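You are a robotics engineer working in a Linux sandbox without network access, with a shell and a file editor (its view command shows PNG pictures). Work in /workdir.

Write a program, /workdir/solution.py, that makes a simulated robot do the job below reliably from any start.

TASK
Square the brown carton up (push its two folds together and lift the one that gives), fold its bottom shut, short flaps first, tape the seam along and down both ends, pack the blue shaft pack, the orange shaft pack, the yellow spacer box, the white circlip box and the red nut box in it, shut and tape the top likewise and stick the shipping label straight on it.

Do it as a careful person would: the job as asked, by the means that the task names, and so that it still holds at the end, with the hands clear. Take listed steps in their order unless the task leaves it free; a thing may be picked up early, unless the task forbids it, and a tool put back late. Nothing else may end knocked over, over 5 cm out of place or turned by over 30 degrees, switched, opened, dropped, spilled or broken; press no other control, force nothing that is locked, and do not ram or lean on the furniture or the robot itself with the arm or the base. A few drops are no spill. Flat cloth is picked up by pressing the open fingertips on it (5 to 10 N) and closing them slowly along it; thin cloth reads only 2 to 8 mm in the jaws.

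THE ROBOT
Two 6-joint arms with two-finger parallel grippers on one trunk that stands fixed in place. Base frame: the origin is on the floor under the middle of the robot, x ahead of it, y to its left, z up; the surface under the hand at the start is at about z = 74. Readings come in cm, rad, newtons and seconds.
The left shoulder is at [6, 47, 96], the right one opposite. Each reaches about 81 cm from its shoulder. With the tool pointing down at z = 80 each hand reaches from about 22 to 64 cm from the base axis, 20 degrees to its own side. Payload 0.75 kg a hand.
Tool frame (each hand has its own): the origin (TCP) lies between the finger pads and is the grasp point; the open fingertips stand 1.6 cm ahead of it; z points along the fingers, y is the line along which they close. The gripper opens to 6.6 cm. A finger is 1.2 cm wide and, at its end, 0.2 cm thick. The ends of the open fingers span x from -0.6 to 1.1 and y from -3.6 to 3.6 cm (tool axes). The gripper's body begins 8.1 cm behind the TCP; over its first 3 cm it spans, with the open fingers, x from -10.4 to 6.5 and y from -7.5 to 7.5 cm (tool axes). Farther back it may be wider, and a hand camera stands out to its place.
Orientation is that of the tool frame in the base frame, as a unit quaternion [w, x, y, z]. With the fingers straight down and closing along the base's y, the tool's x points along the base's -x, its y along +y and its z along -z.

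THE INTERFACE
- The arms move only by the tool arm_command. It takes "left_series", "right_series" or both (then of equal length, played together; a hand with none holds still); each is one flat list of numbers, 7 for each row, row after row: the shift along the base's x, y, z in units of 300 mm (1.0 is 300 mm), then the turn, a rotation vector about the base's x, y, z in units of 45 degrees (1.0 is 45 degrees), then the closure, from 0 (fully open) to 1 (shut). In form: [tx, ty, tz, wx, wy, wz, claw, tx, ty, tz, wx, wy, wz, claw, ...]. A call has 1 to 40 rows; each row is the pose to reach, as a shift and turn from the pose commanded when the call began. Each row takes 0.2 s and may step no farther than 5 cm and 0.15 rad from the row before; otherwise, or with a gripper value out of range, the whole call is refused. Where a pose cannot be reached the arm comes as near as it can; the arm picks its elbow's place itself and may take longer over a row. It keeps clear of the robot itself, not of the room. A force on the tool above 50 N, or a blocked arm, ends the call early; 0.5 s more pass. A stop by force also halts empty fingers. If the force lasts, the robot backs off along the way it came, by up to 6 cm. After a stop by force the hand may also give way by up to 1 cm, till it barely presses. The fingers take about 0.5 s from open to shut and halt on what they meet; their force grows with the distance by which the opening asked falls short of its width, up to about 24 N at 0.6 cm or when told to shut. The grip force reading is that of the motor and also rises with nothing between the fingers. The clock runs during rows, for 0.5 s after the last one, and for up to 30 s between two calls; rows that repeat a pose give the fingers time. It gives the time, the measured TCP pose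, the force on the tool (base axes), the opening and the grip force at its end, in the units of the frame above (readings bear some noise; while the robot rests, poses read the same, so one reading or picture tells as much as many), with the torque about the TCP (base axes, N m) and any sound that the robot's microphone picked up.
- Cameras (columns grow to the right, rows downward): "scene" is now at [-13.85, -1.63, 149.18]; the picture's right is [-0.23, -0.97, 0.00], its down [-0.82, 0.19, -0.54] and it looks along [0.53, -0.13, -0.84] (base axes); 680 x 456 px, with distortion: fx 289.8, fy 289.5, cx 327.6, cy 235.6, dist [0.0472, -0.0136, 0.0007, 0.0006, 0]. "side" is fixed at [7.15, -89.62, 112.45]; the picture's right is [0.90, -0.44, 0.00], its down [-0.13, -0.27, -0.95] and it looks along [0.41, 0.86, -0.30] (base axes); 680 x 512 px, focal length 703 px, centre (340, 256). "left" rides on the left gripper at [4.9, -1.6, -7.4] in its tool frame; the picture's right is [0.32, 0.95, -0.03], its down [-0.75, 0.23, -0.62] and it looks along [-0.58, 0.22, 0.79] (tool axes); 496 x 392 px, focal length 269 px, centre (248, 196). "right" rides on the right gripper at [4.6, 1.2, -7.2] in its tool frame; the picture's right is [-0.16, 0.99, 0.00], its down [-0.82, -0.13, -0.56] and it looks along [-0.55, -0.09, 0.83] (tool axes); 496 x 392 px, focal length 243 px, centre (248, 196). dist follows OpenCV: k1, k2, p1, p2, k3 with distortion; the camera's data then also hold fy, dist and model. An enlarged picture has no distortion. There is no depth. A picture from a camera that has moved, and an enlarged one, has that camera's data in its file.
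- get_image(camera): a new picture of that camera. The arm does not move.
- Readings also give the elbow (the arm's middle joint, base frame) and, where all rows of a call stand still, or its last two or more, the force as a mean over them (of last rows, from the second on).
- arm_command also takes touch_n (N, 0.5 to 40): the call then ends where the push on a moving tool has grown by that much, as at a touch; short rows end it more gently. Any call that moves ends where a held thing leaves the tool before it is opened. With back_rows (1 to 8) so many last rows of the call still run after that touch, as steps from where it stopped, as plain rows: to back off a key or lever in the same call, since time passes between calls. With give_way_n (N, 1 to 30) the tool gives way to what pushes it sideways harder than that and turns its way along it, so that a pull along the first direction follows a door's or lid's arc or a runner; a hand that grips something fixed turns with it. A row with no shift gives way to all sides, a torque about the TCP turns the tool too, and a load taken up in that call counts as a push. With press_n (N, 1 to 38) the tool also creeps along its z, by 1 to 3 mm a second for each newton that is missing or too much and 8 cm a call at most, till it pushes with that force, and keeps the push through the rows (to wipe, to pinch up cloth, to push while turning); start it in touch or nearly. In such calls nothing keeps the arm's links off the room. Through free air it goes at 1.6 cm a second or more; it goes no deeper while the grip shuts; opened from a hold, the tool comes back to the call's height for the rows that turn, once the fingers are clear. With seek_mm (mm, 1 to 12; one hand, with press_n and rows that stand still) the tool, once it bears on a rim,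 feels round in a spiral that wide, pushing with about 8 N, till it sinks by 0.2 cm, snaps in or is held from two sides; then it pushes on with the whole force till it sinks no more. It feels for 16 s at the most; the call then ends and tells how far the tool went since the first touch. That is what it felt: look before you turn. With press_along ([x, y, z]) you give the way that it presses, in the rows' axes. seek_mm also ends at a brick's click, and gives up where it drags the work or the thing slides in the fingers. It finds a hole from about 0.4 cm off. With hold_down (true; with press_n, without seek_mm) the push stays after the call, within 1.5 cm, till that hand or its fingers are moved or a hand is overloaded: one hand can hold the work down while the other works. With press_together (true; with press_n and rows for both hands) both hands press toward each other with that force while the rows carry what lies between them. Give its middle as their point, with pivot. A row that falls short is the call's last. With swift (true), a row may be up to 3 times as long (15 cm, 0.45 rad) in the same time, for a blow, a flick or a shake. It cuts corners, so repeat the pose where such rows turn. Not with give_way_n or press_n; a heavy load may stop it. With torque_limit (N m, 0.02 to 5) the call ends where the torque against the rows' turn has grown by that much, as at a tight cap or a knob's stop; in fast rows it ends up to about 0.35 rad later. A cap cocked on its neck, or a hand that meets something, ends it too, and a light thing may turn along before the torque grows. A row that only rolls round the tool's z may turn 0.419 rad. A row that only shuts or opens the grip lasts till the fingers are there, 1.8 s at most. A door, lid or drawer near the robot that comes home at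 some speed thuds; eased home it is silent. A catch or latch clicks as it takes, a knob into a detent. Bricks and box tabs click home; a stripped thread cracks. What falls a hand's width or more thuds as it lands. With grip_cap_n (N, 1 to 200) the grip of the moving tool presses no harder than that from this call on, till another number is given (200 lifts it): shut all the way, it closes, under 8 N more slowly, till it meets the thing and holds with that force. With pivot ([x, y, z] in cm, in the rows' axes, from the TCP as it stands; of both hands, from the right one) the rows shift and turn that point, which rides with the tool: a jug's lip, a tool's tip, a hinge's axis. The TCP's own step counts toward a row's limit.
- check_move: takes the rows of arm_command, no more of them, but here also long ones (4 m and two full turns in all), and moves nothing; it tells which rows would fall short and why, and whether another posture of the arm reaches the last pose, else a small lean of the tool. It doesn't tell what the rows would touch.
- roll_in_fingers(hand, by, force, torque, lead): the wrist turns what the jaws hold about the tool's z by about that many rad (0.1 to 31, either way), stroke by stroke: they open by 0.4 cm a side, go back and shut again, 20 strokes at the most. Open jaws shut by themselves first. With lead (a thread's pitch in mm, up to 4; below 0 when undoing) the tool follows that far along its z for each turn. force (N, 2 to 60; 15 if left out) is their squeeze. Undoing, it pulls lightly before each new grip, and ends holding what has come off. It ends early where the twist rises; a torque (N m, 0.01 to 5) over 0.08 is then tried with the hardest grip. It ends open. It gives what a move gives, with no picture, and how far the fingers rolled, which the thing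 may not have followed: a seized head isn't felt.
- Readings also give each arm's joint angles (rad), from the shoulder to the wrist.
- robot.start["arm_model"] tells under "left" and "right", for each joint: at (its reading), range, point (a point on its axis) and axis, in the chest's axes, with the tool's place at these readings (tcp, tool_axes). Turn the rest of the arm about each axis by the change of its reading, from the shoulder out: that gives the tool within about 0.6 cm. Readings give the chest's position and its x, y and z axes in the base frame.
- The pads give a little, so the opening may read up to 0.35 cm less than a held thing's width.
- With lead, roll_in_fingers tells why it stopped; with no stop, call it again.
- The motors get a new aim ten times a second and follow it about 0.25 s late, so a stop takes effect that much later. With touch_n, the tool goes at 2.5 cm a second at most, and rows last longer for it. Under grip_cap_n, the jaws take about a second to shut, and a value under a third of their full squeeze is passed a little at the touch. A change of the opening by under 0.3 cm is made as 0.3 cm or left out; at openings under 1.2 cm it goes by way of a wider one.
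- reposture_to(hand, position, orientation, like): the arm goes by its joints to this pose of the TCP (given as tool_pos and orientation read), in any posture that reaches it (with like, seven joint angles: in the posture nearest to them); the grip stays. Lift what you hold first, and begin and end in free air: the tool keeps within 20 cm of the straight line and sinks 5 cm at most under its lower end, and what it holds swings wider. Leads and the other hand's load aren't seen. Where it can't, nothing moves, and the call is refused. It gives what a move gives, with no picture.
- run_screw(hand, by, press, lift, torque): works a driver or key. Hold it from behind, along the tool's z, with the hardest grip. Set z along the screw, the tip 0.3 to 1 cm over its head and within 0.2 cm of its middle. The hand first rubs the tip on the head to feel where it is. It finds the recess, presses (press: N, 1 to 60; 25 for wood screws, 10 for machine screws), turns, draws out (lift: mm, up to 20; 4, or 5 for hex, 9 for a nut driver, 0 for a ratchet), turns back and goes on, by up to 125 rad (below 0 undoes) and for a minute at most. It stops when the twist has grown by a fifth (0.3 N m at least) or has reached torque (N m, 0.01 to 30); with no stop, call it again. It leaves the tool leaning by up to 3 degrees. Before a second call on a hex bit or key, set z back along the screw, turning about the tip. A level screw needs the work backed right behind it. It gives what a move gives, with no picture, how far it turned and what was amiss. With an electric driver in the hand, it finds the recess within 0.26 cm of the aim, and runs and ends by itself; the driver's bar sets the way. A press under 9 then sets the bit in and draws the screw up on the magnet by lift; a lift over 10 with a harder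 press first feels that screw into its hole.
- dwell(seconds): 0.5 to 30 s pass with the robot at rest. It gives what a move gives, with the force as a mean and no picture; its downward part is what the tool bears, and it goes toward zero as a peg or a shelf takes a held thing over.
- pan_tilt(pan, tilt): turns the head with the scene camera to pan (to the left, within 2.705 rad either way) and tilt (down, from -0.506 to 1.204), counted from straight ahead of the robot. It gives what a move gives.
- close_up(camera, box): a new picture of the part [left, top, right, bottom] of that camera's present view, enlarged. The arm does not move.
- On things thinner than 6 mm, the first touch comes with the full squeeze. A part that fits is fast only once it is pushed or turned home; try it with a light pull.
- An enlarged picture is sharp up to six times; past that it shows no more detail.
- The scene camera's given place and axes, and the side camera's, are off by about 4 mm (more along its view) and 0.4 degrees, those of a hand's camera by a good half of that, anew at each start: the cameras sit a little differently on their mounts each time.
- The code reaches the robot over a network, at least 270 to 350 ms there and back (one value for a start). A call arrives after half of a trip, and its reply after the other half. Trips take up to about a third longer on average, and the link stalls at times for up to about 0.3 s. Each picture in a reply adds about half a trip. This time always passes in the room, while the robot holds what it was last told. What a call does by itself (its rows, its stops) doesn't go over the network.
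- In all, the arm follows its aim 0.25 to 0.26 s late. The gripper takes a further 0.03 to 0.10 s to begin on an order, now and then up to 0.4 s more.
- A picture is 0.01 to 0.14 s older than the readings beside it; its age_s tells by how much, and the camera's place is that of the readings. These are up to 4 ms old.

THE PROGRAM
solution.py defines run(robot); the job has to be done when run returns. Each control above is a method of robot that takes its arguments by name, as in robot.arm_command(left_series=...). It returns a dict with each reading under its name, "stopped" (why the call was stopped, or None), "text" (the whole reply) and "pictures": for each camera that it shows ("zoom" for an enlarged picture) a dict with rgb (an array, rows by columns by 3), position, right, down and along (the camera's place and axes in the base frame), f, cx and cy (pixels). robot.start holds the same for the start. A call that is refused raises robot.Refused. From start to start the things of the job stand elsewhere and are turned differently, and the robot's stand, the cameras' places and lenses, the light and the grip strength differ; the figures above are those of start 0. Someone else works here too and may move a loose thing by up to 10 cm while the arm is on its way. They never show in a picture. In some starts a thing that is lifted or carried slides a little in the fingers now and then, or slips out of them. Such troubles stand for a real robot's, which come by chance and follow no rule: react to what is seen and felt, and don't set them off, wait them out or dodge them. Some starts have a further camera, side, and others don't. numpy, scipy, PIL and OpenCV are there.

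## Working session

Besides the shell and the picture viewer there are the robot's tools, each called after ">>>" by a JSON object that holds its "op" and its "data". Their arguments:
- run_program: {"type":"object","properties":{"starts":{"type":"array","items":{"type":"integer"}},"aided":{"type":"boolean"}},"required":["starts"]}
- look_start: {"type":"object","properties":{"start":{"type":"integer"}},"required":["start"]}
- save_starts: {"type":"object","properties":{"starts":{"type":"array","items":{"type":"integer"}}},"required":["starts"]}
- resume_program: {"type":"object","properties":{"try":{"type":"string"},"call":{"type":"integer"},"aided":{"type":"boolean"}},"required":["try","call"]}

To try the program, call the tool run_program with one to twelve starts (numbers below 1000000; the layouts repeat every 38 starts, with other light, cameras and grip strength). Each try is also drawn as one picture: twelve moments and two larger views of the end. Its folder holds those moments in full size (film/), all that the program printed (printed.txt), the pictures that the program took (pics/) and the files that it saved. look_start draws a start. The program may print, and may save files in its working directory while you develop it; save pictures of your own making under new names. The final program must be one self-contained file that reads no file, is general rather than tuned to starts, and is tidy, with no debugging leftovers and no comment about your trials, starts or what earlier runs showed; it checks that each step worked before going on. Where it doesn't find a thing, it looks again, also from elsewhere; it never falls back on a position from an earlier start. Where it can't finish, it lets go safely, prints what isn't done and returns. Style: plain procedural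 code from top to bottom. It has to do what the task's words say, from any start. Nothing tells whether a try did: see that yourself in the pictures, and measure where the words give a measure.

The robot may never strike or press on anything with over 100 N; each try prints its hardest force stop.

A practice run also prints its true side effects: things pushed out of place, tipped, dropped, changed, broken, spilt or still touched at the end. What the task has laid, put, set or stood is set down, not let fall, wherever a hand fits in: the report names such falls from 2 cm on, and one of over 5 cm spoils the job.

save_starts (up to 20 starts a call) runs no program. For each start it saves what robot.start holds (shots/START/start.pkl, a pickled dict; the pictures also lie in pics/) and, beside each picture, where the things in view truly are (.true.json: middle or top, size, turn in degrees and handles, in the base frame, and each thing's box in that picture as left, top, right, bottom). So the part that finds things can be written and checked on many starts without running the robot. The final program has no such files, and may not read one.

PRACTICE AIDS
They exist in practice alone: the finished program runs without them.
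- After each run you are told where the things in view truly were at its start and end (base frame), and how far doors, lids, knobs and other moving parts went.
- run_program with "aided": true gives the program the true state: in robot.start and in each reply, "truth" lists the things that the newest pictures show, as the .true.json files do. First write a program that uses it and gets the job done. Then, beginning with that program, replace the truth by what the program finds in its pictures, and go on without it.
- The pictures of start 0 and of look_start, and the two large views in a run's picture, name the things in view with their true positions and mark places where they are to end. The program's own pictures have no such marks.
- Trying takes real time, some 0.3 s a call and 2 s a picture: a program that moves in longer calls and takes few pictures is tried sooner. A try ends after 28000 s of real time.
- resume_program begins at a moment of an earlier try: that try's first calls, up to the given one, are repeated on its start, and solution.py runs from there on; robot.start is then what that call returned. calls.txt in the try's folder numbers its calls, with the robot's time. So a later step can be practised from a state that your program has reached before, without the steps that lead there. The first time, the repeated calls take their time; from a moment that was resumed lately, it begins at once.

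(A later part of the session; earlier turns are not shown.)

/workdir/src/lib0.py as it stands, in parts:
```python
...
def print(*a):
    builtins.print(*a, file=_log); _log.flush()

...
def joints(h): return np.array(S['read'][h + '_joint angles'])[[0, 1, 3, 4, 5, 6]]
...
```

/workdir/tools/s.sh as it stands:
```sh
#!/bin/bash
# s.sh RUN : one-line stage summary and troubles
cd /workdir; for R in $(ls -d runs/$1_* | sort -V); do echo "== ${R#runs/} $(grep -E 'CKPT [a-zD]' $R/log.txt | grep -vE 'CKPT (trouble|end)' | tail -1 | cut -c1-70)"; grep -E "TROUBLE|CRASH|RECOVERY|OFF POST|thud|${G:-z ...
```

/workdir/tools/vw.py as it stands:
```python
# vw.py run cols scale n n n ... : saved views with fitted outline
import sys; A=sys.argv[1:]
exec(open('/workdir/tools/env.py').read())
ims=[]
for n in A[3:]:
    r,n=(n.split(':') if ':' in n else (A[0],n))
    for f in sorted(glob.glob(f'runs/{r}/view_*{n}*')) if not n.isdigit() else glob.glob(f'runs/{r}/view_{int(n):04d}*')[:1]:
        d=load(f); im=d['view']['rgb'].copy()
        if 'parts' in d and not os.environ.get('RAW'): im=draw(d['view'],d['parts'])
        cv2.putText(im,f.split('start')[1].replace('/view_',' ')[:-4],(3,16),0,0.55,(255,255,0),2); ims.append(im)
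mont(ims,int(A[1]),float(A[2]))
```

>>> {"op": "run_program", "data": {"starts": [1,3,5,7,10,15,19,36], "aided": true}}

```text
start 1: the program ran to its end; ended at 953 s after 419 calls; force stops 0; side effects: ct carton is still touched; ct carton back bottom is still touched; picture: runs/095_start1/film.png
truly, at the start (base frame, cm): brown carton middle [45.8, -4.9, 74.0], turned -81.0 degrees; blue shaft pack middle [68.4, -23.3, 75.0], turned -75.0 degrees; brown carton inside top [41.4, -5.6, 82.2], turned -81.0 degrees; orange shaft pack middle [62.5, 7.2, 75.0], turned -80.0 degrees; yellow spacer box middle [38.8, 33.4, 75.5], turned -100.0 degrees; white circlip box middle [30.9, 21.8, 75.5], turned -109.0 degrees; red nut box middle [41.2, 18.1, 75.5], turned -128.0 degrees; shipping label middle [50.2, 29.2, 81.2], turned -81.0 degrees; label feeder middle [52.7, 29.6, 77.4], turned -81.0 degrees; brown carton left bottom flap middle [36.3, -0.8, 74.7], turned to 0.0 degrees (shut 90.0, open 0.0); brown carton front bottom flap middle [36.8, -6.3, 74.0], turned to 0.0 degrees (shut 90.0, open 0.0); brown carton back bottom flap middle [39.3, -22.1, 75.0], turned to 0.0 degrees (shut 90.0, open 0.0); brown carton left wall middle [44.9, 0.6, 74.7], turned to 2.0 degrees (shut 90.0, open 0.0); brown carton back wall middle [48.3, -20.7, 75.0], turned to 178.0 degrees (shut 90.0, open 0.0); brown carton right bottom flap middle [40.6, -27.5, 74.3], turned to -0.0 degrees (shut 90.0, open 0.0); brown carton left top flap middle [53.6, 1.9, 74.7], turned to 0.0 degrees (shut 90.0, open 0.0)
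truly, at the end (base frame, cm): brown carton middle [25.6, -24.5, 85.9], turned -51.0 degrees; blue shaft pack middle [68.4, -23.3, 75.0], turned -75.0 degrees; brown carton inside top [30.9, -19.3, 91.6], turned -51.0 degrees; orange shaft pack middle [62.5, 7.2, 75.0], turned -80.0 degrees; yellow spacer box middle [38.8, 33.4, 75.5], turned -100.0 degrees; white circlip box middle [30.9, 21.8, 75.5], turned -109.0 degrees; red nut box middle [27.8, 32.2, 75.5], turned 91.0 degrees; shipping label middle [50.2, 29.2, 81.2], turned -81.0 degrees; brown carton left bottom flap middle [24.9, -11.9, 91.0], turned to 86.7 degrees (shut 90.0, open 0.0); brown carton right bottom flap middle [36.9, -26.8, 93.2], turned to 86.6 degrees (shut 90.0, open 0.0); brown carton right wall middle [40.4, -29.8, 88.8], turned to 90.0 degrees (shut 90.0, open 0.0); brown carton left wall middle [23.3, -8.7, 85.7], turned to 90.0 degrees (shut 90.0, open 0.0); brown carton back bottom flap middle [34.3, -16.0, 95.9], turned to 44.9 degrees (shut 90.0, open 0.0); brown carton back wall middle [38.0, -14.1, 88.5], turned to 90.0 degrees (shut 90.0, open 0.0); brown carton front bottom flap middle [26.0, -22.9, 94.4], turned to 39.9 degrees (shut 90.0, open 0.0); brown carton right top flap middle [42.1, -29.7, 80.2], turned to 0.0 degrees (shut 90.0, open 0.0)
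truly, parts that move: brown carton left bottom flap turns from 90 (shut) to 0 (open) degrees: 0 at the start, -14.9 to 104 on the way, 86.7 at the end; brown carton front bottom flap turns from 90 (shut) to 0 (open) degrees: 0 at the start, -0.5 to 73.4 on the way, 39.9 at the end; brown carton back bottom flap turns from 90 (shut) to 0 (open) degrees: 0 at the start, -0.6 to 50.6 on the way, 44.9 at the end; brown carton left wall turns from 90 (shut) to 0 (open) degrees: 2 at the start, 2 to 99 on the way, 90 at the end; brown carton back wall turns from 90 (shut) to 0 (open) degrees: 178 at the start, 45 to 178 on the way, 90 at the end; brown carton right bottom flap turns from 90 (shut) to 0 (open) degrees: -0 at the start, -14.7 to 108 on the way, 86.6 at the end; brown carton left top flap turns from 90 (shut) to 0 (open) degrees: 0 at the start, 0 to 0.4 on the way, 0.4 at the end; brown carton front top flap turns from 90 (shut) to 0 (open) degrees: 0 at the start, -1.8 to 1 on the way, 0.7 at the end
Trouble in shutting and taping its bottom: the fingers do not get round the red tape gun.
Trouble in shutting and taping its bottom: the fingers do not get round the red tape gun.
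Trouble in shutting and taping its bottom: the fingers do not get round the red tape gun.

start 3: the program ran to its end; ended at 1893 s after 811 calls; force stops 0; side effects: none; picture: runs/095_start3/film.png
truly, at the start (base frame, cm): brown carton middle [44.3, -4.4, 75.3], turned -93.0 degrees; blue shaft pack middle [66.6, -18.9, 76.3], turned 105.0 degrees; brown carton inside top [39.9, -4.1, 83.4], turned -93.0 degrees; orange shaft pack middle [64.2, 7.1, 76.3], turned 109.0 degrees; yellow spacer box middle [43.3, 18.3, 76.8], turned 49.0 degrees; white circlip box middle [54.3, 20.8, 76.8], turned -101.0 degrees; red nut box middle [32.0, 27.3, 76.8], turned -105.0 degrees; shipping label middle [67.1, 27.7, 82.4], turned -81.0 degrees; brown carton front bottom flap middle [35.2, -3.9, 75.3], turned to 0.0 degrees (shut 90.0, open 0.0); brown carton left bottom flap middle [35.8, 1.6, 75.9], turned to 0.0 degrees (shut 90.0, open 0.0); brown carton back bottom flap middle [34.4, -19.9, 76.2], turned to 0.0 degrees (shut 90.0, open 0.0); brown carton left wall middle [44.6, 1.1, 75.9], turned to 2.0 degrees (shut 90.0, open 0.0); label feeder middle [69.6, 28.1, 78.6], turned -81.0 degrees; brown carton left top flap middle [53.3, 0.7, 75.9], turned to 0.0 degrees (shut 90.0, open 0.0); brown carton back wall middle [43.6, -20.3, 76.2], turned to 178.0 degrees (shut 90.0, open 0.0); brown carton right bottom flap middle [34.6, -25.4, 75.5], turned to -0.0 degrees (shut 90.0, open 0.0)
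truly, at the end (base frame, cm): brown carton middle [43.9, -11.9, 80.3], turned -50.0 degrees; blue shaft pack middle [35.4, -18.9, 77.2], turned -51.0 degrees; brown carton inside top [37.6, -17.1, 75.9], turned -50.0 degrees; orange shaft pack middle [39.4, -15.6, 77.2], turned 129.0 degrees; yellow spacer box middle [43.2, -23.6, 80.5], turned -51.0 degrees; white circlip box middle [32.2, -10.4, 80.5], turned 129.0 degrees; red nut box middle [37.6, -17.0, 80.5], turned 129.0 degrees; shipping label middle [40.6, -14.5, 85.6], turned -140.0 degrees
truly, parts that move: brown carton front bottom flap turns from 90 (shut) to 0 (open) degrees: 0 at the start, -0.6 to 90 on the way, 90 at the end; brown carton left bottom flap turns from 90 (shut) to 0 (open) degrees: 0 at the start, -14.9 to 103.8 on the way, 89.7 at the end; brown carton back bottom flap turns from 90 (shut) to 0 (open) degrees: 0 at the start, -1.1 to 90.3 on the way, 90 at the end; brown carton left wall turns from 90 (shut) to 0 (open) degrees: 2 at the start, 2 to 97.9 on the way, 89.4 at the end; brown carton left top flap turns from 90 (shut) to 0 (open) degrees: 0 at the start, -15.5 to 104.8 on the way, 89.9 at the end; brown carton back wall turns from 90 (shut) to 0 (open) degrees: 178 at the start, 45 to 178 on the way, 90.6 at the end; brown carton right bottom flap turns from 90 (shut) to 0 (open) degrees: -0 at the start, -9.6 to 107.6 on the way, 89.7 at the end; brown carton right wall turns from 90 (shut) to 0 (open) degrees: 2 at the start, 2 to 135 on the way, 89.4 at the end
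Trouble in shutting and taping its bottom: the carton is not as expected.

start 5: the program ran to its end; ended at 2144 s after 979 calls; force stops 0; side effects: none; picture: runs/095_start5/film.png
truly, at the start (base frame, cm): blue shaft pack middle [67.6, -13.6, 74.4], turned -75.0 degrees; brown carton inside top [39.2, 0.7, 81.6], turned -77.0 degrees; orange shaft pack middle [61.4, 11.9, 74.4], turned -75.0 degrees; yellow spacer box middle [25.7, 23.5, 74.9], turned -79.0 degrees; white circlip box middle [37.3, 21.7, 74.9], turned 106.0 degrees; red nut box middle [48.7, 23.3, 74.9], turned -151.0 degrees; shipping label middle [45.3, 36.1, 80.5], turned -77.0 degrees; brown carton front bottom flap middle [34.6, -0.4, 73.4], turned to 0.0 degrees (shut 90.0, open 0.0); brown carton back bottom flap middle [38.4, -16.0, 74.3], turned to 0.0 degrees (shut 90.0, open 0.0); label feeder middle [47.8, 36.7, 76.8], turned -77.0 degrees; brown carton left bottom flap middle [33.7, 5.0, 74.1], turned to 0.0 degrees (shut 90.0, open 0.0); brown carton back wall middle [47.2, -13.8, 74.3], turned to 178.0 degrees (shut 90.0, open 0.0); brown carton right bottom flap middle [40.0, -21.2, 73.7], turned to -0.0 degrees (shut 90.0, open 0.0); brown carton left wall middle [42.2, 7.1, 74.1], turned to 2.0 degrees (shut 90.0, open 0.0); brown carton right wall middle [48.5, -19.2, 73.7], turned to 2.0 degrees (shut 90.0, open 0.0); brown carton front top flap middle [52.4, 3.8, 73.4], turned to 0.0 degrees (shut 90.0, open 0.0)
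truly, at the end (base frame, cm): brown carton middle [31.5, -22.9, 86.4], turned -53.0 degrees; blue shaft pack middle [67.6, -13.6, 74.4], turned -75.0 degrees; brown carton inside top [38.0, -18.0, 90.8], turned -53.0 degrees; orange shaft pack middle [61.4, 11.9, 74.4], turned -75.0 degrees; yellow spacer box middle [25.7, 23.5, 74.9], turned -79.0 degrees; white circlip box middle [27.9, 33.8, 74.9], turned -90.0 degrees; red nut box middle [35.8, 28.7, 74.9], turned 89.0 degrees; shipping label middle [45.3, 36.1, 80.5], turned -77.0 degrees; brown carton right bottom flap middle [43.8, -25.7, 91.0], turned to 89.9 degrees (shut 90.0, open 0.0); brown carton right wall middle [46.3, -28.9, 86.4], turned to 90.0 degrees (shut 90.0, open 0.0); brown carton front bottom flap middle [34.8, -20.4, 91.5], turned to 89.0 degrees (shut 90.0, open 0.0)
truly, parts that move: brown carton front bottom flap turns from 90 (shut) to 0 (open) degrees: 0 at the start, -0.2 to 89.3 on the way, 89 at the end; brown carton back bottom flap turns from 90 (shut) to 0 (open) degrees: 0 at the start, -0.3 to 90.3 on the way, 90.2 at the end; brown carton left bottom flap turns from 90 (shut) to 0 (open) degrees: 0 at the start, -14.3 to 106.2 on the way, 89.9 at the end; brown carton back wall turns from 90 (shut) to 0 (open) degrees: 178 at the start, 45 to 178 on the way, 90 at the end; brown carton right bottom flap turns from 90 (shut) to 0 (open) degrees: -0 at the start, -10 to 107.5 on the way, 89.9 at the end; brown carton left wall turns from 90 (shut) to 0 (open) degrees: 2 at the start, 2 to 110 on the way, 90 at the end; brown carton right wall turns from 90 (shut) to 0 (open) degrees: 2 at the start, 2 to 135 on the way, 90 at the end; brown carton front top flap turns from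 90 (shut) to 0 (open) degrees: 0 at the start, 0 to 1.4 on the way, 1.3 at the end
Trouble in shutting and taping its bottom: the tape does not lie all along the seam and down both ends.
Trouble in shutting and taping its bottom: the tape does not lie all along the seam and down both ends.
Trouble in shutting and taping its bottom: the tape does not lie all along the seam and down both ends.

start 7: the program ran to its end; ended at 1576 s after 680 calls; force stops 0; side effects: none; picture: runs/095_start7/film.png
truly, at the start (base frame, cm): brown carton middle [42.6, -2.1, 75.2], turned -80.0 degrees; blue shaft pack middle [63.1, 11.5, 76.3], turned -101.0 degrees; brown carton inside top [38.2, -2.8, 83.4], turned -80.0 degrees; orange shaft pack middle [60.9, -18.2, 76.3], turned -83.0 degrees; yellow spacer box middle [34.7, 27.1, 76.8], turned -33.0 degrees; white circlip box middle [43.4, 21.6, 76.8], turned 72.0 degrees; red nut box middle [38.6, 35.6, 76.8], turned -74.0 degrees; shipping label middle [55.6, 32.4, 82.4], turned -58.0 degrees; brown carton front bottom flap middle [33.6, -3.6, 75.2], turned to 0.0 degrees (shut 90.0, open 0.0); brown carton left bottom flap middle [33.1, 1.9, 75.9], turned to 0.0 degrees (shut 90.0, open 0.0); label feeder middle [57.8, 33.7, 78.6], turned -58.0 degrees; brown carton back bottom flap middle [36.3, -19.4, 76.2], turned to 0.0 degrees (shut 90.0, open 0.0); brown carton left wall middle [41.7, 3.4, 75.9], turned to 2.0 degrees (shut 90.0, open 0.0); brown carton back wall middle [45.3, -17.8, 76.2], turned to 178.0 degrees (shut 90.0, open 0.0); brown carton right bottom flap middle [37.7, -24.7, 75.5], turned to -0.0 degrees (shut 90.0, open 0.0); brown carton right wall middle [46.3, -23.3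, 75.5], turned to 2.0 degrees (shut 90.0, open 0.0)
truly, at the end (base frame, cm): brown carton middle [43.7, -12.1, 80.3], turned -51.0 degrees; blue shaft pack middle [35.0, -19.0, 77.2], turned -52.0 degrees; brown carton inside top [37.3, -17.2, 75.8], turned -51.0 degrees; orange shaft pack middle [39.3, -15.5, 77.2], turned 129.0 degrees; yellow spacer box middle [42.6, -24.0, 80.5], turned 128.0 degrees; white circlip box middle [31.7, -10.2, 80.5], turned 128.0 degrees; red nut box middle [37.1, -17.3, 80.5], turned -52.0 degrees; shipping label middle [39.9, -14.6, 85.6], turned -141.0 degrees; red tape gun middle [45.1, -45.0, 77.8], turned -22.0 degrees
truly, parts that move: brown carton front bottom flap turns from 90 (shut) to 0 (open) degrees: 0 at the start, -0.1 to 90.3 on the way, 90 at the end; brown carton left bottom flap turns from 90 (shut) to 0 (open) degrees: 0 at the start, -14.6 to 105.6 on the way, 89.7 at the end; brown carton back bottom flap turns from 90 (shut) to 0 (open) degrees: 0 at the start, -0.3 to 90.3 on the way, 90 at the end; brown carton left wall turns from 90 (shut) to 0 (open) degrees: 2 at the start, 2 to 99.2 on the way, 90.7 at the end; brown carton back wall turns from 90 (shut) to 0 (open) degrees: 178 at the start, 45 to 178 on the way, 89.3 at the end; brown carton right bottom flap turns from 90 (shut) to 0 (open) degrees: -0 at the start, -10.2 to 110.7 on the way, 89.7 at the end; brown carton right wall turns from 90 (shut) to 0 (open) degrees: 2 at the start, 2 to 135 on the way, 90.7 at the end; brown carton front top flap turns from 90 (shut) to 0 (open) degrees: 0 at the start, -9.6 to 90.3 on the way, 90.2 at the end

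start 10: the program ran to its end; ended at 1720 s after 727 calls; force stops 0; side effects: none; picture: runs/095_start10/film.png
truly, at the start (base frame, cm): brown carton middle [42.1, -16.6, 74.5], turned -120.0 degrees; blue shaft pack middle [55.9, -40.1, 75.6], turned -108.0 degrees; brown carton inside top [38.3, -14.4, 82.7], turned -120.0 degrees; orange shaft pack middle [61.4, -14.3, 75.6], turned -104.0 degrees; yellow spacer box middle [37.3, 18.6, 76.0], turned -66.0 degrees; white circlip box middle [33.8, 9.3, 76.0], turned -10.0 degrees; red nut box middle [46.0, 9.0, 76.0], turned 86.0 degrees; shipping label middle [59.4, 18.9, 81.7], turned -102.0 degrees; brown carton back wall middle [34.1, -30.5, 75.5], turned to 178.0 degrees (shut 90.0, open 0.0); brown carton left bottom flap middle [37.4, -7.5, 75.2], turned to 0.0 degrees (shut 90.0, open 0.0); brown carton back top flap middle [42.0, -35.1, 75.5], turned to 0.0 degrees (shut 90.0, open 0.0); brown carton front top flap middle [50.0, -21.3, 74.5], turned to 0.0 degrees (shut 90.0, open 0.0); brown carton back bottom flap middle [26.2, -25.9, 75.5], turned to 0.0 degrees (shut 90.0, open 0.0); brown carton left wall middle [44.9, -11.9, 75.2], turned to 2.0 degrees (shut 90.0, open 0.0); brown carton left top flap middle [52.5, -16.3, 75.2], turned to 0.0 degrees (shut 90.0, open 0.0); brown carton front bottom flap middle [34.2, -12.0, 74.5], turned to 0.0 degrees (shut 90.0, open 0.0)
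truly, at the end (base frame, cm): brown carton middle [43.9, -11.7, 79.6], turned -51.0 degrees; blue shaft pack middle [39.5, -15.4, 76.5], turned 128.0 degrees; brown carton inside top [37.5, -16.8, 75.1], turned -51.0 degrees; orange shaft pack middle [35.3, -18.4, 76.5], turned -51.0 degrees; yellow spacer box middle [32.0, -9.6, 79.8], turned 130.0 degrees; white circlip box middle [37.4, -16.6, 79.8], turned 129.0 degrees; red nut box middle [43.0, -23.3, 79.8], turned -51.0 degrees; shipping label middle [40.5, -14.3, 84.9], turned -140.0 degrees; red tape gun middle [37.0, -61.7, 77.1], turned -59.0 degrees
truly, parts that move: brown carton back wall turns from 90 (shut) to 0 (open) degrees: 178 at the start, 45 to 178 on the way, 88.7 at the end; brown carton left bottom flap turns from 90 (shut) to 0 (open) degrees: 0 at the start, -15 to 102.5 on the way, 89.7 at the end; brown carton back top flap turns from 90 (shut) to 0 (open) degrees: 0 at the start, -9.6 to 90.3 on the way, 90.1 at the end; brown carton front top flap turns from 90 (shut) to 0 (open) degrees: 0 at the start, -9.1 to 90.3 on the way, 90.2 at the end; brown carton back bottom flap turns from 90 (shut) to 0 (open) degrees: 0 at the start, -0.6 to 90.3 on the way, 90 at the end; brown carton left wall turns from 90 (shut) to 0 (open) degrees: 2 at the start, 2 to 99.4 on the way, 91.3 at the end; brown carton left top flap turns from 90 (shut) to 0 (open) degrees: 0 at the start, -14.4 to 102.2 on the way, 89.9 at the end; brown carton front bottom flap turns from 90 (shut) to 0 (open) degrees: 0 at the start, -0.2 to 90.3 on the way, 90 at the end

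start 15: the program ran to its end; ended at 1051 s after 485 calls; force stops 0; side effects: ct carton back bottom is still touched; ct gun is still touched; ct carton front bottom is still touched; picture: runs/095_start15/film.png
truly, at the start (base frame, cm): brown carton middle [46.7, -3.0, 75.3], turned -86.0 degrees; blue shaft pack middle [66.7, 12.0, 76.3], turned 95.0 degrees; brown carton inside top [42.3, -3.4, 83.5], turned -86.0 degrees; orange shaft pack middle [69.5, -18.8, 76.3], turned -72.0 degrees; yellow spacer box middle [37.2, 23.6, 76.7], turned 82.0 degrees; white circlip box middle [46.9, 34.8, 76.7], turned -90.0 degrees; red nut box middle [47.1, 20.9, 76.7], turned -145.0 degrees; shipping label middle [58.6, 33.3, 82.4], turned -98.0 degrees; brown carton back bottom flap middle [38.8, -19.7, 76.3], turned to 0.0 degrees (shut 90.0, open 0.0); brown carton front bottom flap middle [37.6, -3.7, 75.3], turned to 0.0 degrees (shut 90.0, open 0.0); brown carton left bottom flap middle [37.6, 1.8, 76.0], turned to 0.0 degrees (shut 90.0, open 0.0); brown carton right bottom flap middle [39.6, -25.1, 75.6], turned to -0.0 degrees (shut 90.0, open 0.0); brown carton back wall middle [47.9, -19.0, 76.3], turned to 178.0 degrees (shut 90.0, open 0.0); brown carton left wall middle [46.3, 2.5, 76.0], turned to 2.0 degrees (shut 90.0, open 0.0); label feeder middle [61.2, 32.9, 78.7], turned -98.0 degrees; brown carton right wall middle [48.3, -24.5, 75.6], turned to 2.0 degrees (shut 90.0, open 0.0)
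truly, at the end (base frame, cm): brown carton middle [29.7, -23.5, 87.8], turned -47.0 degrees; blue shaft pack middle [66.7, 12.0, 76.3], turned 95.0 degrees; brown carton inside top [34.7, -17.9, 93.3], turned -47.0 degrees; orange shaft pack middle [69.5, -18.8, 76.3], turned -72.0 degrees; yellow spacer box middle [37.2, 23.6, 76.7], turned 82.0 degrees; white circlip box middle [46.9, 34.8, 76.7], turned -90.0 degrees; red nut box middle [47.1, 20.9, 76.7], turned -145.0 degrees; shipping label middle [58.6, 33.3, 82.4], turned -98.0 degrees; brown carton left bottom flap middle [28.2, -10.9, 92.3], turned to 88.7 degrees (shut 90.0, open 0.0); red tape gun middle [57.9, -48.3, 86.8], turned 27.0 degrees; brown carton left wall middle [26.4, -7.9, 87.1], turned to 89.8 degrees (shut 90.0, open 0.0); brown carton back bottom flap middle [37.4, -14.9, 95.6], turned to 73.5 degrees (shut 90.0, open 0.0); brown carton front bottom flap middle [30.8, -21.1, 95.3], turned to 58.2 degrees (shut 90.0, open 0.0); brown carton back wall middle [41.4, -12.3, 90.1], turned to 90.2 degrees (shut 90.0, open 0.0); brown carton left top flap middle [28.1, -7.9, 78.5], turned to -0.8 degrees (shut 90.0, open 0.0); brown carton right bottom flap middle [41.1, -24.9, 94.9], turned to 88.7 degrees (shut 90.0, open 0.0)
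truly, parts that move: brown carton back bottom flap turns from 90 (shut) to 0 (open) degrees: 0 at the start, -0.3 to 73.5 on the way, 73.5 at the end; brown carton front bottom flap turns from 90 (shut) to 0 (open) degrees: 0 at the start, -0.7 to 71.2 on the way, 58.2 at the end; brown carton left bottom flap turns from 90 (shut) to 0 (open) degrees: 0 at the start, -14.5 to 101.8 on the way, 88.7 at the end; brown carton right bottom flap turns from 90 (shut) to 0 (open) degrees: -0 at the start, -10.4 to 106.7 on the way, 88.7 at the end; brown carton back wall turns from 90 (shut) to 0 (open) degrees: 178 at the start, 45 to 178 on the way, 90.2 at the end; brown carton left wall turns from 90 (shut) to 0 (open) degrees: 2 at the start, 2 to 98 on the way, 89.8 at the end; brown carton right wall turns from 90 (shut) to 0 (open) degrees: 2 at the start, 2 to 135 on the way, 89.8 at the end; brown carton back top flap turns from 90 (shut) to 0 (open) degrees: 0 at the start, -1.5 to 1 on the way, 0.9 at the end
Trouble in finding the things: left hand out of reach, approached as far as the arm can: row 24 (row 24: joint 4, 6 at its end (1 is at the shoulder); short by 1.2 cm and 0.0 rad).
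Trouble in shutting and taping its bottom: the left arm does not reach.
Trouble in shutting and taping its bottom: the carton does not keep still.

start 19: the program ran to its end; ended at 1291 s after 553 calls; force stops 0; side effects: none; picture: runs/095_start19/film.png
truly, at the start (base frame, cm): brown carton middle [44.0, -22.2, 75.2], turned -111.0 degrees; blue shaft pack middle [67.8, -17.3, 76.2], turned -114.0 degrees; brown carton inside top [39.8, -20.6, 83.3], turned -111.0 degrees; orange shaft pack middle [58.6, -42.1, 76.2], turned -92.0 degrees; yellow spacer box middle [34.0, 0.0, 76.8], turned -98.0 degrees; white circlip box middle [43.8, 18.2, 76.6], turned -158.0 degrees; red nut box middle [44.5, 9.2, 76.6], turned -81.0 degrees; shipping label middle [59.4, 11.2, 82.3], turned -79.0 degrees; brown carton back bottom flap middle [29.8, -33.9, 76.1], turned to 0.0 degrees (shut 90.0, open 0.0); brown carton back wall middle [38.4, -37.1, 76.1], turned to 178.0 degrees (shut 90.0, open 0.0); brown carton front bottom flap middle [35.5, -19.0, 75.2], turned to 0.0 degrees (shut 90.0, open 0.0); brown carton back top flap middle [46.9, -40.4, 76.1], turned to 0.0 degrees (shut 90.0, open 0.0); brown carton left bottom flap middle [37.8, -13.9, 75.8], turned to 0.0 degrees (shut 90.0, open 0.0); brown carton left wall middle [45.9, -17.0, 75.8], turned to 2.0 degrees (shut 90.0, open 0.0); brown carton front top flap middle [52.6, -25.4, 75.2], turned to 0.0 degrees (shut 90.0, open 0.0); brown carton left top flap middle [54.1, -20.1, 75.8], turned to 0.0 degrees (shut 90.0, open 0.0)
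truly, at the end (base frame, cm): brown carton middle [45.1, -5.0, 80.3], turned -96.0 degrees; blue shaft pack middle [34.0, -4.3, 77.1], turned -94.0 degrees; orange shaft pack middle [39.7, -4.7, 77.1], turned -95.0 degrees; yellow spacer box middle [36.2, -13.1, 80.4], turned 85.0 degrees; white circlip box middle [37.0, -3.7, 80.4], turned -96.0 degrees; red nut box middle [52.5, 23.1, 76.6], turned 121.0 degrees; shipping label middle [59.4, 11.2, 82.3], turned -79.0 degrees; red tape gun middle [41.5, -64.4, 77.7], turned 34.0 degrees
truly, parts that move: brown carton back bottom flap turns from 90 (shut) to 0 (open) degrees: 0 at the start, -1.3 to 90.3 on the way, 90 at the end; brown carton back wall turns from 90 (shut) to 0 (open) degrees: 178 at the start, 45 to 178 on the way, 90.6 at the end; brown carton front bottom flap turns from 90 (shut) to 0 (open) degrees: 0 at the start, -1.1 to 89.9 on the way, 89.8 at the end; brown carton back top flap turns from 90 (shut) to 0 (open) degrees: 0 at the start, -9.9 to 0.8 on the way, -9.7 at the end; brown carton left bottom flap turns from 90 (shut) to 0 (open) degrees: 0 at the start, -14.6 to 106.2 on the way, 89.7 at the end; brown carton left wall turns from 90 (shut) to 0 (open) degrees: 2 at the start, 2 to 98 on the way, 89.4 at the end; brown carton front top flap turns from 90 (shut) to 0 (open) degrees: 0 at the start, -9.1 to 0.7 on the way, -9 at the end; brown carton left top flap turns from 90 (shut) to 0 (open) degrees: 0 at the start, -15.4 to 0 on the way, -15.3 at the end
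Trouble in making room: the red nut box is not in the jaws.
Trouble in packing the red nut box: the red nut box is out of reach.
Trouble in packing the red nut box: the red nut box is out of reach.

start 36: the program ran to its end; ended at 694 s after 293 calls; force stops 0; side effects: none; picture: runs/095_start36/film.png
truly, at the start (base frame, cm): brown carton middle [45.5, -17.2, 74.3], turned -94.0 degrees; blue shaft pack middle [63.4, -13.1, 75.3], turned -90.0 degrees; brown carton inside top [41.1, -16.9, 82.5], turned -94.0 degrees; orange shaft pack middle [63.2, -40.7, 75.3], turned -93.0 degrees; yellow spacer box middle [49.8, 1.6, 75.8], turned 168.0 degrees; white circlip box middle [47.2, 13.4, 75.7], turned 176.0 degrees; red nut box middle [34.3, 17.7, 75.7], turned 33.0 degrees; shipping label middle [57.4, 15.1, 81.5], turned -94.0 degrees; brown carton front bottom flap middle [36.4, -16.6, 74.3], turned to 0.0 degrees (shut 90.0, open 0.0); brown carton left bottom flap middle [37.2, -11.1, 75.0], turned to 0.0 degrees (shut 90.0, open 0.0); brown carton back bottom flap middle [35.3, -32.5, 75.3], turned to 0.0 degrees (shut 90.0, open 0.0); brown carton left wall middle [45.9, -11.7, 75.0], turned to 2.0 degrees (shut 90.0, open 0.0); brown carton back wall middle [44.4, -33.1, 75.3], turned to 178.0 degrees (shut 90.0, open 0.0); brown carton front top flap middle [54.6, -17.8, 74.3], turned to 0.0 degrees (shut 90.0, open 0.0); brown carton left top flap middle [54.6, -12.3, 75.0], turned to 0.0 degrees (shut 90.0, open 0.0); brown carton back top flap middle [53.5, -33.8, 75.3], turned to 0.0 degrees (shut 90.0, open 0.0)
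truly, at the end (base frame, cm): brown carton middle [38.5, -24.2, 87.3], turned 27.0 degrees; blue shaft pack middle [63.4, -13.1, 75.3], turned -90.0 degrees; brown carton inside top [34.8, -17.0, 91.8], turned 27.0 degrees; orange shaft pack middle [63.2, -40.7, 75.3], turned -93.0 degrees; yellow spacer box middle [49.6, 25.1, 75.7], turned -89.0 degrees; white circlip box middle [40.5, 25.9, 75.7], turned -120.0 degrees; red nut box middle [34.3, 17.7, 75.7], turned 33.0 degrees; shipping label middle [57.4, 15.1, 81.5], turned -94.0 degrees; brown carton front bottom flap middle [38.5, -24.2, 96.4], turned to 0.5 degrees (shut 90.0, open 0.0); brown carton left bottom flap middle [25.6, -22.2, 96.0], turned to 1.4 degrees (shut 90.0, open 0.0); red tape gun middle [46.7, -59.0, 76.8], turned -48.0 degrees
truly, parts that move: brown carton front bottom flap turns from 90 (shut) to 0 (open) degrees: 0 at the start, 0 to 5.1 on the way, 0.5 at the end; brown carton left bottom flap turns from 90 (shut) to 0 (open) degrees: 0 at the start, -13.3 to 1.4 on the way, 1.4 at the end; brown carton back bottom flap turns from 90 (shut) to 0 (open) degrees: 0 at the start, 0 to 16.8 on the way, 5 at the end; brown carton left wall turns from 90 (shut) to 0 (open) degrees: 2 at the start, 2 to 97.9 on the way, 68.4 at the end; brown carton back wall turns from 90 (shut) to 0 (open) degrees: 178 at the start, 45 to 178 on the way, 111.6 at the end; brown carton front top flap turns from 90 (shut) to 0 (open) degrees: 0 at the start, 0 to 1 on the way, 1 at the end; brown carton left top flap turns from 90 (shut) to 0 (open) degrees: 0 at the start, 0 to 0 on the way, -0 at the end; brown carton back top flap turns from 90 (shut) to 0 (open) degrees: 0 at the start, 0 to 0.7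 on the way, 0.7 at the end
Trouble in standing it on its top: the carton is not as expected.
Trouble in shutting and taping its bottom: the carton is not as expected.
Trouble in shutting and taping its bottom: the carton is not as expected.
```

```bash
cd /workdir; tools/s.sh 095; grep -v ' ok ' /tmp/all.txt | cut -c1-300
```

```text
== 095_start1 212 CKPT shutting and taping its bottom t 463.60 cpu 56.20
250 OFF POSTURE right [ 0.12  0.39  2.15 -1.58  0.29 -1.24] [ 0.11  0.44  2.16 -1.91  0.29 -0.9 ]
251 TROUBLE the fingers do not get round the red tape gun (seal:1804 take:1602 close_on:1584)
256 OFF POSTURE right [ 0.14  0.32  2.2  -1.5   0.29 -1.31] [ 0.13  0.36  2.22 -1.8   0.29 -0.99]
307 OFF POSTURE right [ 0.12  0.39  2.15 -1.61  0.29 -1.22] [ 0.1   0.44  2.16 -1.91  0.29 -0.9 ]
308 TROUBLE the fingers do not get round the red tape gun (seal:1804 take:1602 close_on:1584)
313 OFF POSTURE right [ 0.14  0.32  2.2  -1.5   0.29 -1.32] [ 0.12  0.36  2.22 -1.81  0.29 -0.99]
314 OFF POSTURE right [ 0.15  0.13  2.28 -1.18  0.34 -1.63] [ 0.14  0.17  2.31 -1.46  0.3  -1.33]
367 OFF POSTURE right [ 0.12  0.4   2.15 -1.6   0.29 -1.23] [ 0.11  0.44  2.16 -1.9   0.29 -0.9 ]
368 TROUBLE the fingers do not get round the red tape gun (seal:1804 take:1602 close_on:1584)
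373 OFF POSTURE right [ 0.16  0.31  2.24 -1.6   0.3  -1.2 ] [ 0.14  0.36  2.25 -1.89  0.31 -0.88]
419 TROUBLE the flaps do not go down (seal:1802 fold_shut:1542)
419 CRASH Trouble the flaps do not go down (job:2452 run:2348 dev_trouble:2441 run:2344 seal:1802 fold_shut:1542)
== 095_start3 811 CKPT DONE t 1890.40 cpu 115.89
263 TROUBLE the carton is not as expected (seal:1802 fold_shut:1544 see_shut:1374 see_standing:1365 fit_carton:1150)
== 095_start5 231 CKPT shutting and taping its bottom t 527.80 cpu 61.99
423 TROUBLE the tape does not lie all along the seam and down both ends (seal:1799)
603 TROUBLE the tape does not lie all along the seam and down both ends (seal:1799)
797 TROUBLE the tape does not lie all along the seam and down both ends (seal:1799)
979 TROUBLE the tape does not lie all along the seam and down both ends (seal:1799)
979 CRASH Trouble the tape does not lie all along the seam and down both ends (job:2452 run:2348 dev_trouble:2441 run:2344 seal:1799)
== 095_start7 680 CKPT DONE t 1574.20 cpu 107.57
== 095_start10 727 CKPT DONE t 1717.20 cpu 108.48
== 095_start15 338 CKPT shutting and taping its bottom t 723.80 cpu 81.82
127 OFF POSTURE left [ 0.77  0.66  1.8   0.04 -0.02 -0.01] [ 0.76  0.66  1.81  2.84  0.03 -2.81]
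128 OFF POSTURE left [ 0.77  0.66  1.8  -0.03 -0.03  0.06] [ 0.76  0.67  1.8   2.96  0.04 -2.92]
129 TROUBLE left hand out of reach, approached as far as the arm can: row 24 (row 24: joint 4, 6 at its end (1 is at the shoulder); short by 1.2 cm and 0.0 rad) (survey:1118 feel_table:1076 
262 OFF POSTURE left [ 0.77  0.66  1.78  0.13 -0.01 -0.1 ] [ 0.76  0.67  1.79 -0.29 -0.    0.32]
383 TROUBLE the left arm does not reach (seal:1806 run_tape:1740 move:463)
427 TROUBLE the carton does not keep still (seal:1802 fold_shut:1532 come_to_carton:1395)
485 TROUBLE the left arm does not reach (seal:1806 run_tape:1740 move:463)
485 CRASH Trouble the left arm does not reach (job:2452 run:2348 dev_trouble:2441 run:2344 seal:1806 run_tape:1740 move:463)
== 095_start19 527 CKPT packing the red nut box t 1199.20 cpu 78.51
146 TROUBLE the red nut box is not in the jaws (make_room:2138 clear_boxes:2128 move_aside:2104 take:1602 close_on:1588)
529 TROUBLE the red nut box is out of reach (pack:2155 draw_nearer:2059 cleared_drawing_plan:2054)
541 TROUBLE the red nut box is out of reach (pack:2155 draw_nearer:2059 cleared_drawing_plan:2054)
553 TROUBLE the red nut box is out of reach (pack:2155 draw_nearer:2059 cleared_drawing_plan:2054)
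553 CRASH Trouble the red nut box is out of reach (job:2452 run:2348 dev_trouble:2441 run:2344 pack:2155 draw_nearer:2059 cleared_drawing_plan:2054)
== 095_start36 253 CKPT shutting and taping its bottom t 579.70 cpu 58.69
212 TROUBLE the carton is not as expected (<lambda>:2330 carry_by_flaps:1433 come_to_carton:1392 see_lying:1163 fit_carton:1150)
265 TROUBLE the carton is not as expected (seal:1802 fold_shut:1536 draw_long_flaps_over:1504 come_to_carton:1390 see_standing:1365 fit_carton:1150)
280 TROUBLE the carton is not as expected (seal:1797 held_shut:1379 see_standing:1365 fit_carton:1150)
293 TROUBLE the carton is not as expected (seal:1797 held_shut:1379 see_standing:1365 fit_carton:1150)
293 CRASH Trouble the carton is not as expected (job:2452 run:2348 dev_trouble:2441 run:2344 seal:1797 held_shut:1379 see_standing:1365 fit_carton:1150)
[26] 26 TROUBLE the orange is out of reach ['pack:294', 'draw_nearer:198', 'cleared_drawing_plan:193'];
```

```bash
cd /workdir && awk '$1>=236 && $1<=275' runs/095_start1/log.txt | cut -c1-200; python3 - <<'EOF'
import json,numpy as np
np.set_printoptions(precision=3,suppress=True,linewidth=200)
for l in open('/workdir/runs/095_start1/joints.txt'):
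    n,h,row,j,F,*_=json.loads(l)
    if 246<=n<=251 and h=='right': print(n,np.array(row[6:12]),np.array(j),F,_)
EOF
python3 tools/vw.py 095_start1 2 1 249 252
```

```text
236 astride carton (36.30 -18.20 87.00) -71.00 90  {backB:25.0 frontB:41.4 leftB:85.5}
236 astride l p [29.37 -8.87 94.87] dp [-0.08  0.1  -0.14] dR [ 0.3 -0.1 -0.1] F [-0.1 -2.3  3.5] w 6.6
239 out carton (36.80 -18.40 87.00) -69.00 90  {backB:25.0 frontB:32.3 leftB:84.6 rightB:85.8}
241 held l p [29.13 -8.45 90.05] dp [-0.32  0.52 -2.36] dR [ 2.3  0.9 -0. ] F [ 0.3 -1.2  4. ] w 4.98
243 carton fit [ 40.53 -17.91 -44.07  80.24  90.    90.    90.    90.  ] 0.28 0.20
243  carton (36.80 -18.40 87.00) -69.00 90  {backB:25.0 frontB:32.3 leftB:84.6 rightB:85.8}
244 carton fit [ 44.27 -15.5  -68.88  90.28  90.    90.    90.    90.  ] 0.55 0.40
244  carton (36.80 -18.40 87.00) -69.00 90  {backB:25.0 frontB:32.3 leftB:84.6 rightB:85.8}
245 carton fit [ 44.28 -15.48 -68.97  89.99  90.    90.    90.    90.  ] 0.58 0.40
245  carton (36.80 -18.40 87.00) -69.00 90  {backB:25.0 frontB:32.3 leftB:84.6 rightB:85.8}
246 spotted red tape gun scene 0.98 0.98 [ 55.5  -47.71  76.41] -18.90
249 spotted red tape gun right 1.00 0.69 [ 55.55 -47.96  76.41] -19.20 err [ 0.08 -0.42 -0.07] -0.20
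250 OFF POSTURE right [ 0.12  0.39  2.15 -1.58  0.29 -1.24] [ 0.11  0.44  2.16 -1.91  0.29 -0.9 ]
251 TROUBLE the fingers do not get round the red tape gun (seal:1804 take:1602 close_on:1584)
251 CKPT trouble t 558.30 cpu 65.12
256 OFF POSTURE right [ 0.14  0.32  2.2  -1.5   0.29 -1.31] [ 0.13  0.36  2.22 -1.8   0.29 -0.99]
267 carton fit [ 44.42 -15.57 -69.1   90.34  33.99  91.86  24.46  90.  ] 0.92 0.92
267  carton (36.80 -18.40 87.00) -69.00 90  {frontB:32.3 rightB:85.8}
267 roomiest left 2.16 (-180 -17)
267 roomiest right 1.69 (-170 -17)
270 carton fit [ 44.41 -15.56 -69.14  90.26  33.73  94.65  24.4   90.  ] 0.91 0.89
270  carton (36.80 -18.40 87.00) -69.00 90  {backB:25.0 frontB:32.3 leftB:84.6 rightB:85.8}
273 squeeze l p [39.41 -2.55 89.23] dp [ 0.01 -0.14 -0.09] dR [ 0.3 -0.   0.1] F [-10.8  24.8   4.4] w 6.57
273 squeeze r p [ 49.52 -28.61  90.85] dp [0.08 0.1  1.53] dR [ 1.2 -1.4  0.8] F [ 12.2 -18.1  -4. ] w 6.57
275 carried l p [29.04 -5.82 89.91] dp [ 0.1   0.01 -0.2 ] dR [ 0.2  0.  -0.2] F [-10.9  20.5   3.1] w 6.57
275 carried r p [ 46.09 -27.87  91.59] dp [0.02 0.29 1.48] dR [ 1.5 -0.3  1.3] F [ -1.4 -13.4   2. ] w 6.57
247 [ 0.087  0.192  2.116 -1.056  0.375 -1.586] [ 0.101  0.162  2.089 -0.908  0.431 -1.759] [0.4, -0.4, 3.5] [False, True, False]
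248 [ 0.111  0.241  2.142 -1.132  0.309 -1.699] [ 0.127  0.209  2.114 -0.939  0.368 -1.916] [1.8, 1.0, 3.3] [False, True, False]
250 [ 0.106  0.441  2.161 -1.905  0.287 -0.899] [ 0.12   0.394  2.145 -1.585  0.291 -1.244] [0.1, -0.2, 2.1] [False, True, False]
251 [ 0.106  0.535  2.151 -2.165  0.323 -0.628] [ 0.12   0.487  2.142 -1.915  0.3   -0.904] [-5.9, -0.2, 4.4] [False, True, False]
```

View /workdir/v/a.png

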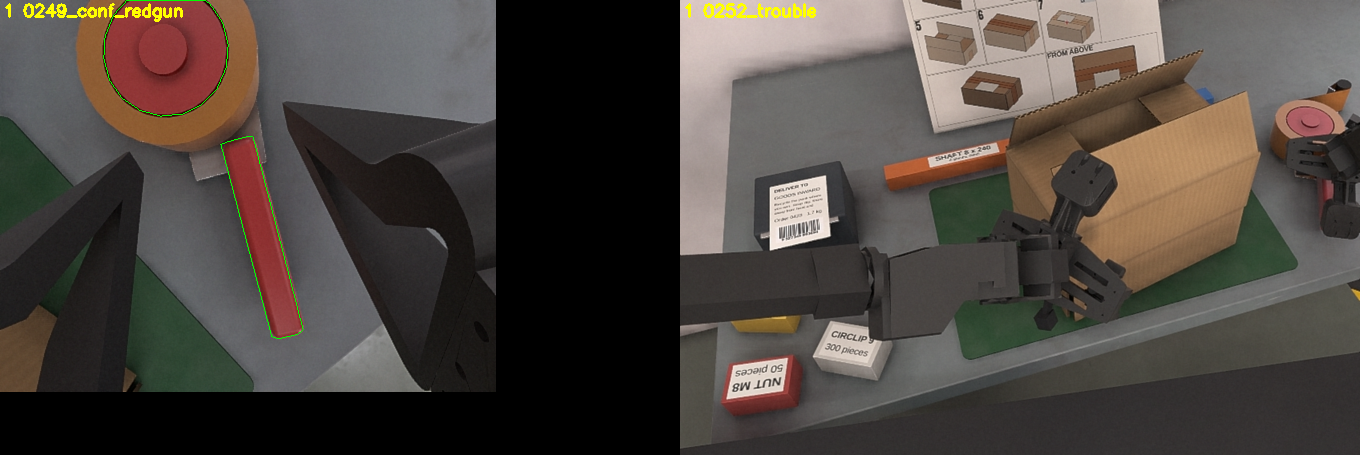

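```bash
cd /workdir; for s in 1; do awk '$1>=212 && $1<=236' runs/095_start$s/log.txt | cut -c1-170; done; python3 - <<'EOF'
import json,numpy as np
np.set_printoptions(precision=3,suppress=True,linewidth=200)
for l in open('/workdir/runs/095_start1/joints.txt'):
    n,h,row,j,F,*_=json.loads(l)
    if 222<=n<=247 and h=='right': print(n,np.array(row[6:12]),np.array(j)-row[6:12],F,_)
EOF
sed -n '225,250p' runs/095_start1/calls.txt | cut -c1-100
```

```text
212 carton fit [ 37.02 -16.34 -52.18  89.33  -6.4   -3.96   0.12  -0.68] 0.91 0.71
212  carton (30.40 -21.30 87.00) -52.00 90  {leftB:-3.3 rightB:-3.7}
212 CKPT shutting and taping its bottom t 463.60 cpu 56.20
213 carton fit [ 37.01 -16.36 -52.15  89.29  -6.37  -3.95   0.06  -0.68] 0.91 0.71
213  carton (30.40 -21.30 87.00) -52.00 90  {leftB:-3.3 rightB:-3.7}
216 carton fit [ 37.06 -16.36 -52.19  89.32 -21.28  -3.53   0.49  -0.68] 0.90 0.78
216  carton (30.40 -21.30 87.00) -52.00 90  {leftB:-3.3 rightB:-3.7}
218 shorts carton (30.40 -21.30 87.00) -52.00 90  {backwall:91.6 leftB:104.0 leftwall:88.4 rightB:108.0 rightwall:88.4}
222 carton fit [ 37.14 -16.55 -52.1   88.23 -23.62  43.5    0.46  55.  ] 0.97 0.94
222  carton (30.40 -21.40 87.00) -52.00 90  {backwall:91.7 leftB:54.6 leftwall:88.3 rightB:56.7 rightwall:88.3}
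225 rolled l p [35.2  -7.75 94.52] dp [-0.01  0.07 -0.17] dR [-0.9  1.2  1. ] F [ 0.7 10.4 12.3] w 6.54
225 rolled r p [ 39.08 -24.81  94.62] dp [ 0.18  0.09 -0.06] dR [ 0.9 -0.8  0.7] F [-8.  -5.  10.5] w 6.54
226  carton (30.50 -21.80 87.00) -49.00 90  {backB:33.5 backwall:92.0 frontB:39.7 leftB:93.2 leftwall:88.0 rightB:93.6 rightwall:88.0}
227 closed l p [34.92 -7.37 93.06] dp [0.56 0.08 0.29] dR [-1.9  1.4  2.3] F [ 8.9 -0.1 16.8] w 3.21
227 closed r p [ 39.67 -25.32  93.15] dp [-0.26  0.32  0.38] dR [ 1.9 -0.7  1.3] F [-17.3  -3.4  17.7] w 3.06
228 carton fit [ 36.89 -16.95 -45.34  88.75  60.66  88.11  50.34  90.  ] 1.00 0.74
228  carton (31.00 -22.50 87.00) -45.00 90  {backB:50.6 frontB:60.5 leftB:92.6 rightB:92.9}
228 CKPT  t 508.70 cpu 60.78
231 carton fit [ 37.14 -16.83 -45.64  89.34  60.67  69.66  25.08  86.  ] 1.00 0.74
231  carton (31.20 -22.40 87.00) -46.00 90  {backB:25.4 frontB:60.6 rightB:92.6}
232 ! (stopped in row 1 (right hand): the held thing left the tool; the commanded pose is now the measured one)
236 astride carton (36.30 -18.20 87.00) -71.00 90  {backB:25.0 frontB:41.4 leftB:85.5}
236 astride l p [29.37 -8.87 94.87] dp [-0.08  0.1  -0.14] dR [ 0.3 -0.1 -0.1] F [-0.1 -2.3  3.5] w 6.6
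223 [ 0.128  0.493  1.703  0.827  1.682 -2.008] [-0.001 -0.018  0.     0.014 -0.001 -0.015] [-8.3, -2.8, 11.2] [False, True, False]
224 [ 0.128  0.493  1.703  0.827  1.682 -2.008] [-0.001 -0.01  -0.008  0.016 -0.001 -0.038] [-4.6, -2.7, 22.0] [False, True, False]
225 [ 0.175  0.495  1.588  0.866  1.723 -0.847] [ 0.001  0.008 -0.01   0.003  0.003 -0.022] [-8.0, -5.0, 10.5] [False, True, False]
227 [ 0.156  0.553  1.558  0.851  1.719 -0.881] [ 0.006 -0.    -0.001  0.013  0.014 -0.032] [-17.3, -3.4, 17.7] [False, True, False]
237 [ 0.186  0.606  1.424  0.814  1.827 -0.867] [ 0.002 -0.018 -0.012  0.026  0.02   0.007] [-10.3, -2.7, 0.8] [False, True, False]
238 [ 0.062  0.765  1.102  0.782  2.021 -0.821] [-0.003 -0.021 -0.002  0.028  0.012 -0.001] [-13.0, 0.5, -0.8] [False, True, False]
242 [-0.25 -0.5   1.75  0.    1.3   0.  ] [ 0.009 -0.004 -0.045  0.007  0.026 -0.026] [4.3, -0.4, 6.0] [False, True, False]
247 [ 0.087  0.192  2.116 -1.056  0.375 -1.586] [ 0.014 -0.03  -0.027  0.148  0.056 -0.173] [0.4, -0.4, 3.5] [False, True, False]
225 505.1 s arm_command
226 505.5 s get_image
227 508.7 s arm_command
228 509.1 s close_up
229 511.7 s arm_command
230 514.5 s arm_command
231 514.8 s close_up
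232 517.4 s arm_command
233 521.5 s arm_command
234 522.6 s reposture_to
235 526.2 s arm_command
236 526.6 s get_image
237 528.4 s arm_command
238 531.5 s arm_command
239 531.9 s get_image
240 533.9 s arm_command
241 535.8 s arm_command
242 540.1 s arm_command
243 540.5 s close_up
244 541.5 s close_up
245 543.5 s close_up
246 544.9 s close_up
247 551.8 s arm_command
248 553.1 s arm_command
249 553.5 s get_image
250 556.2 s arm_command
```

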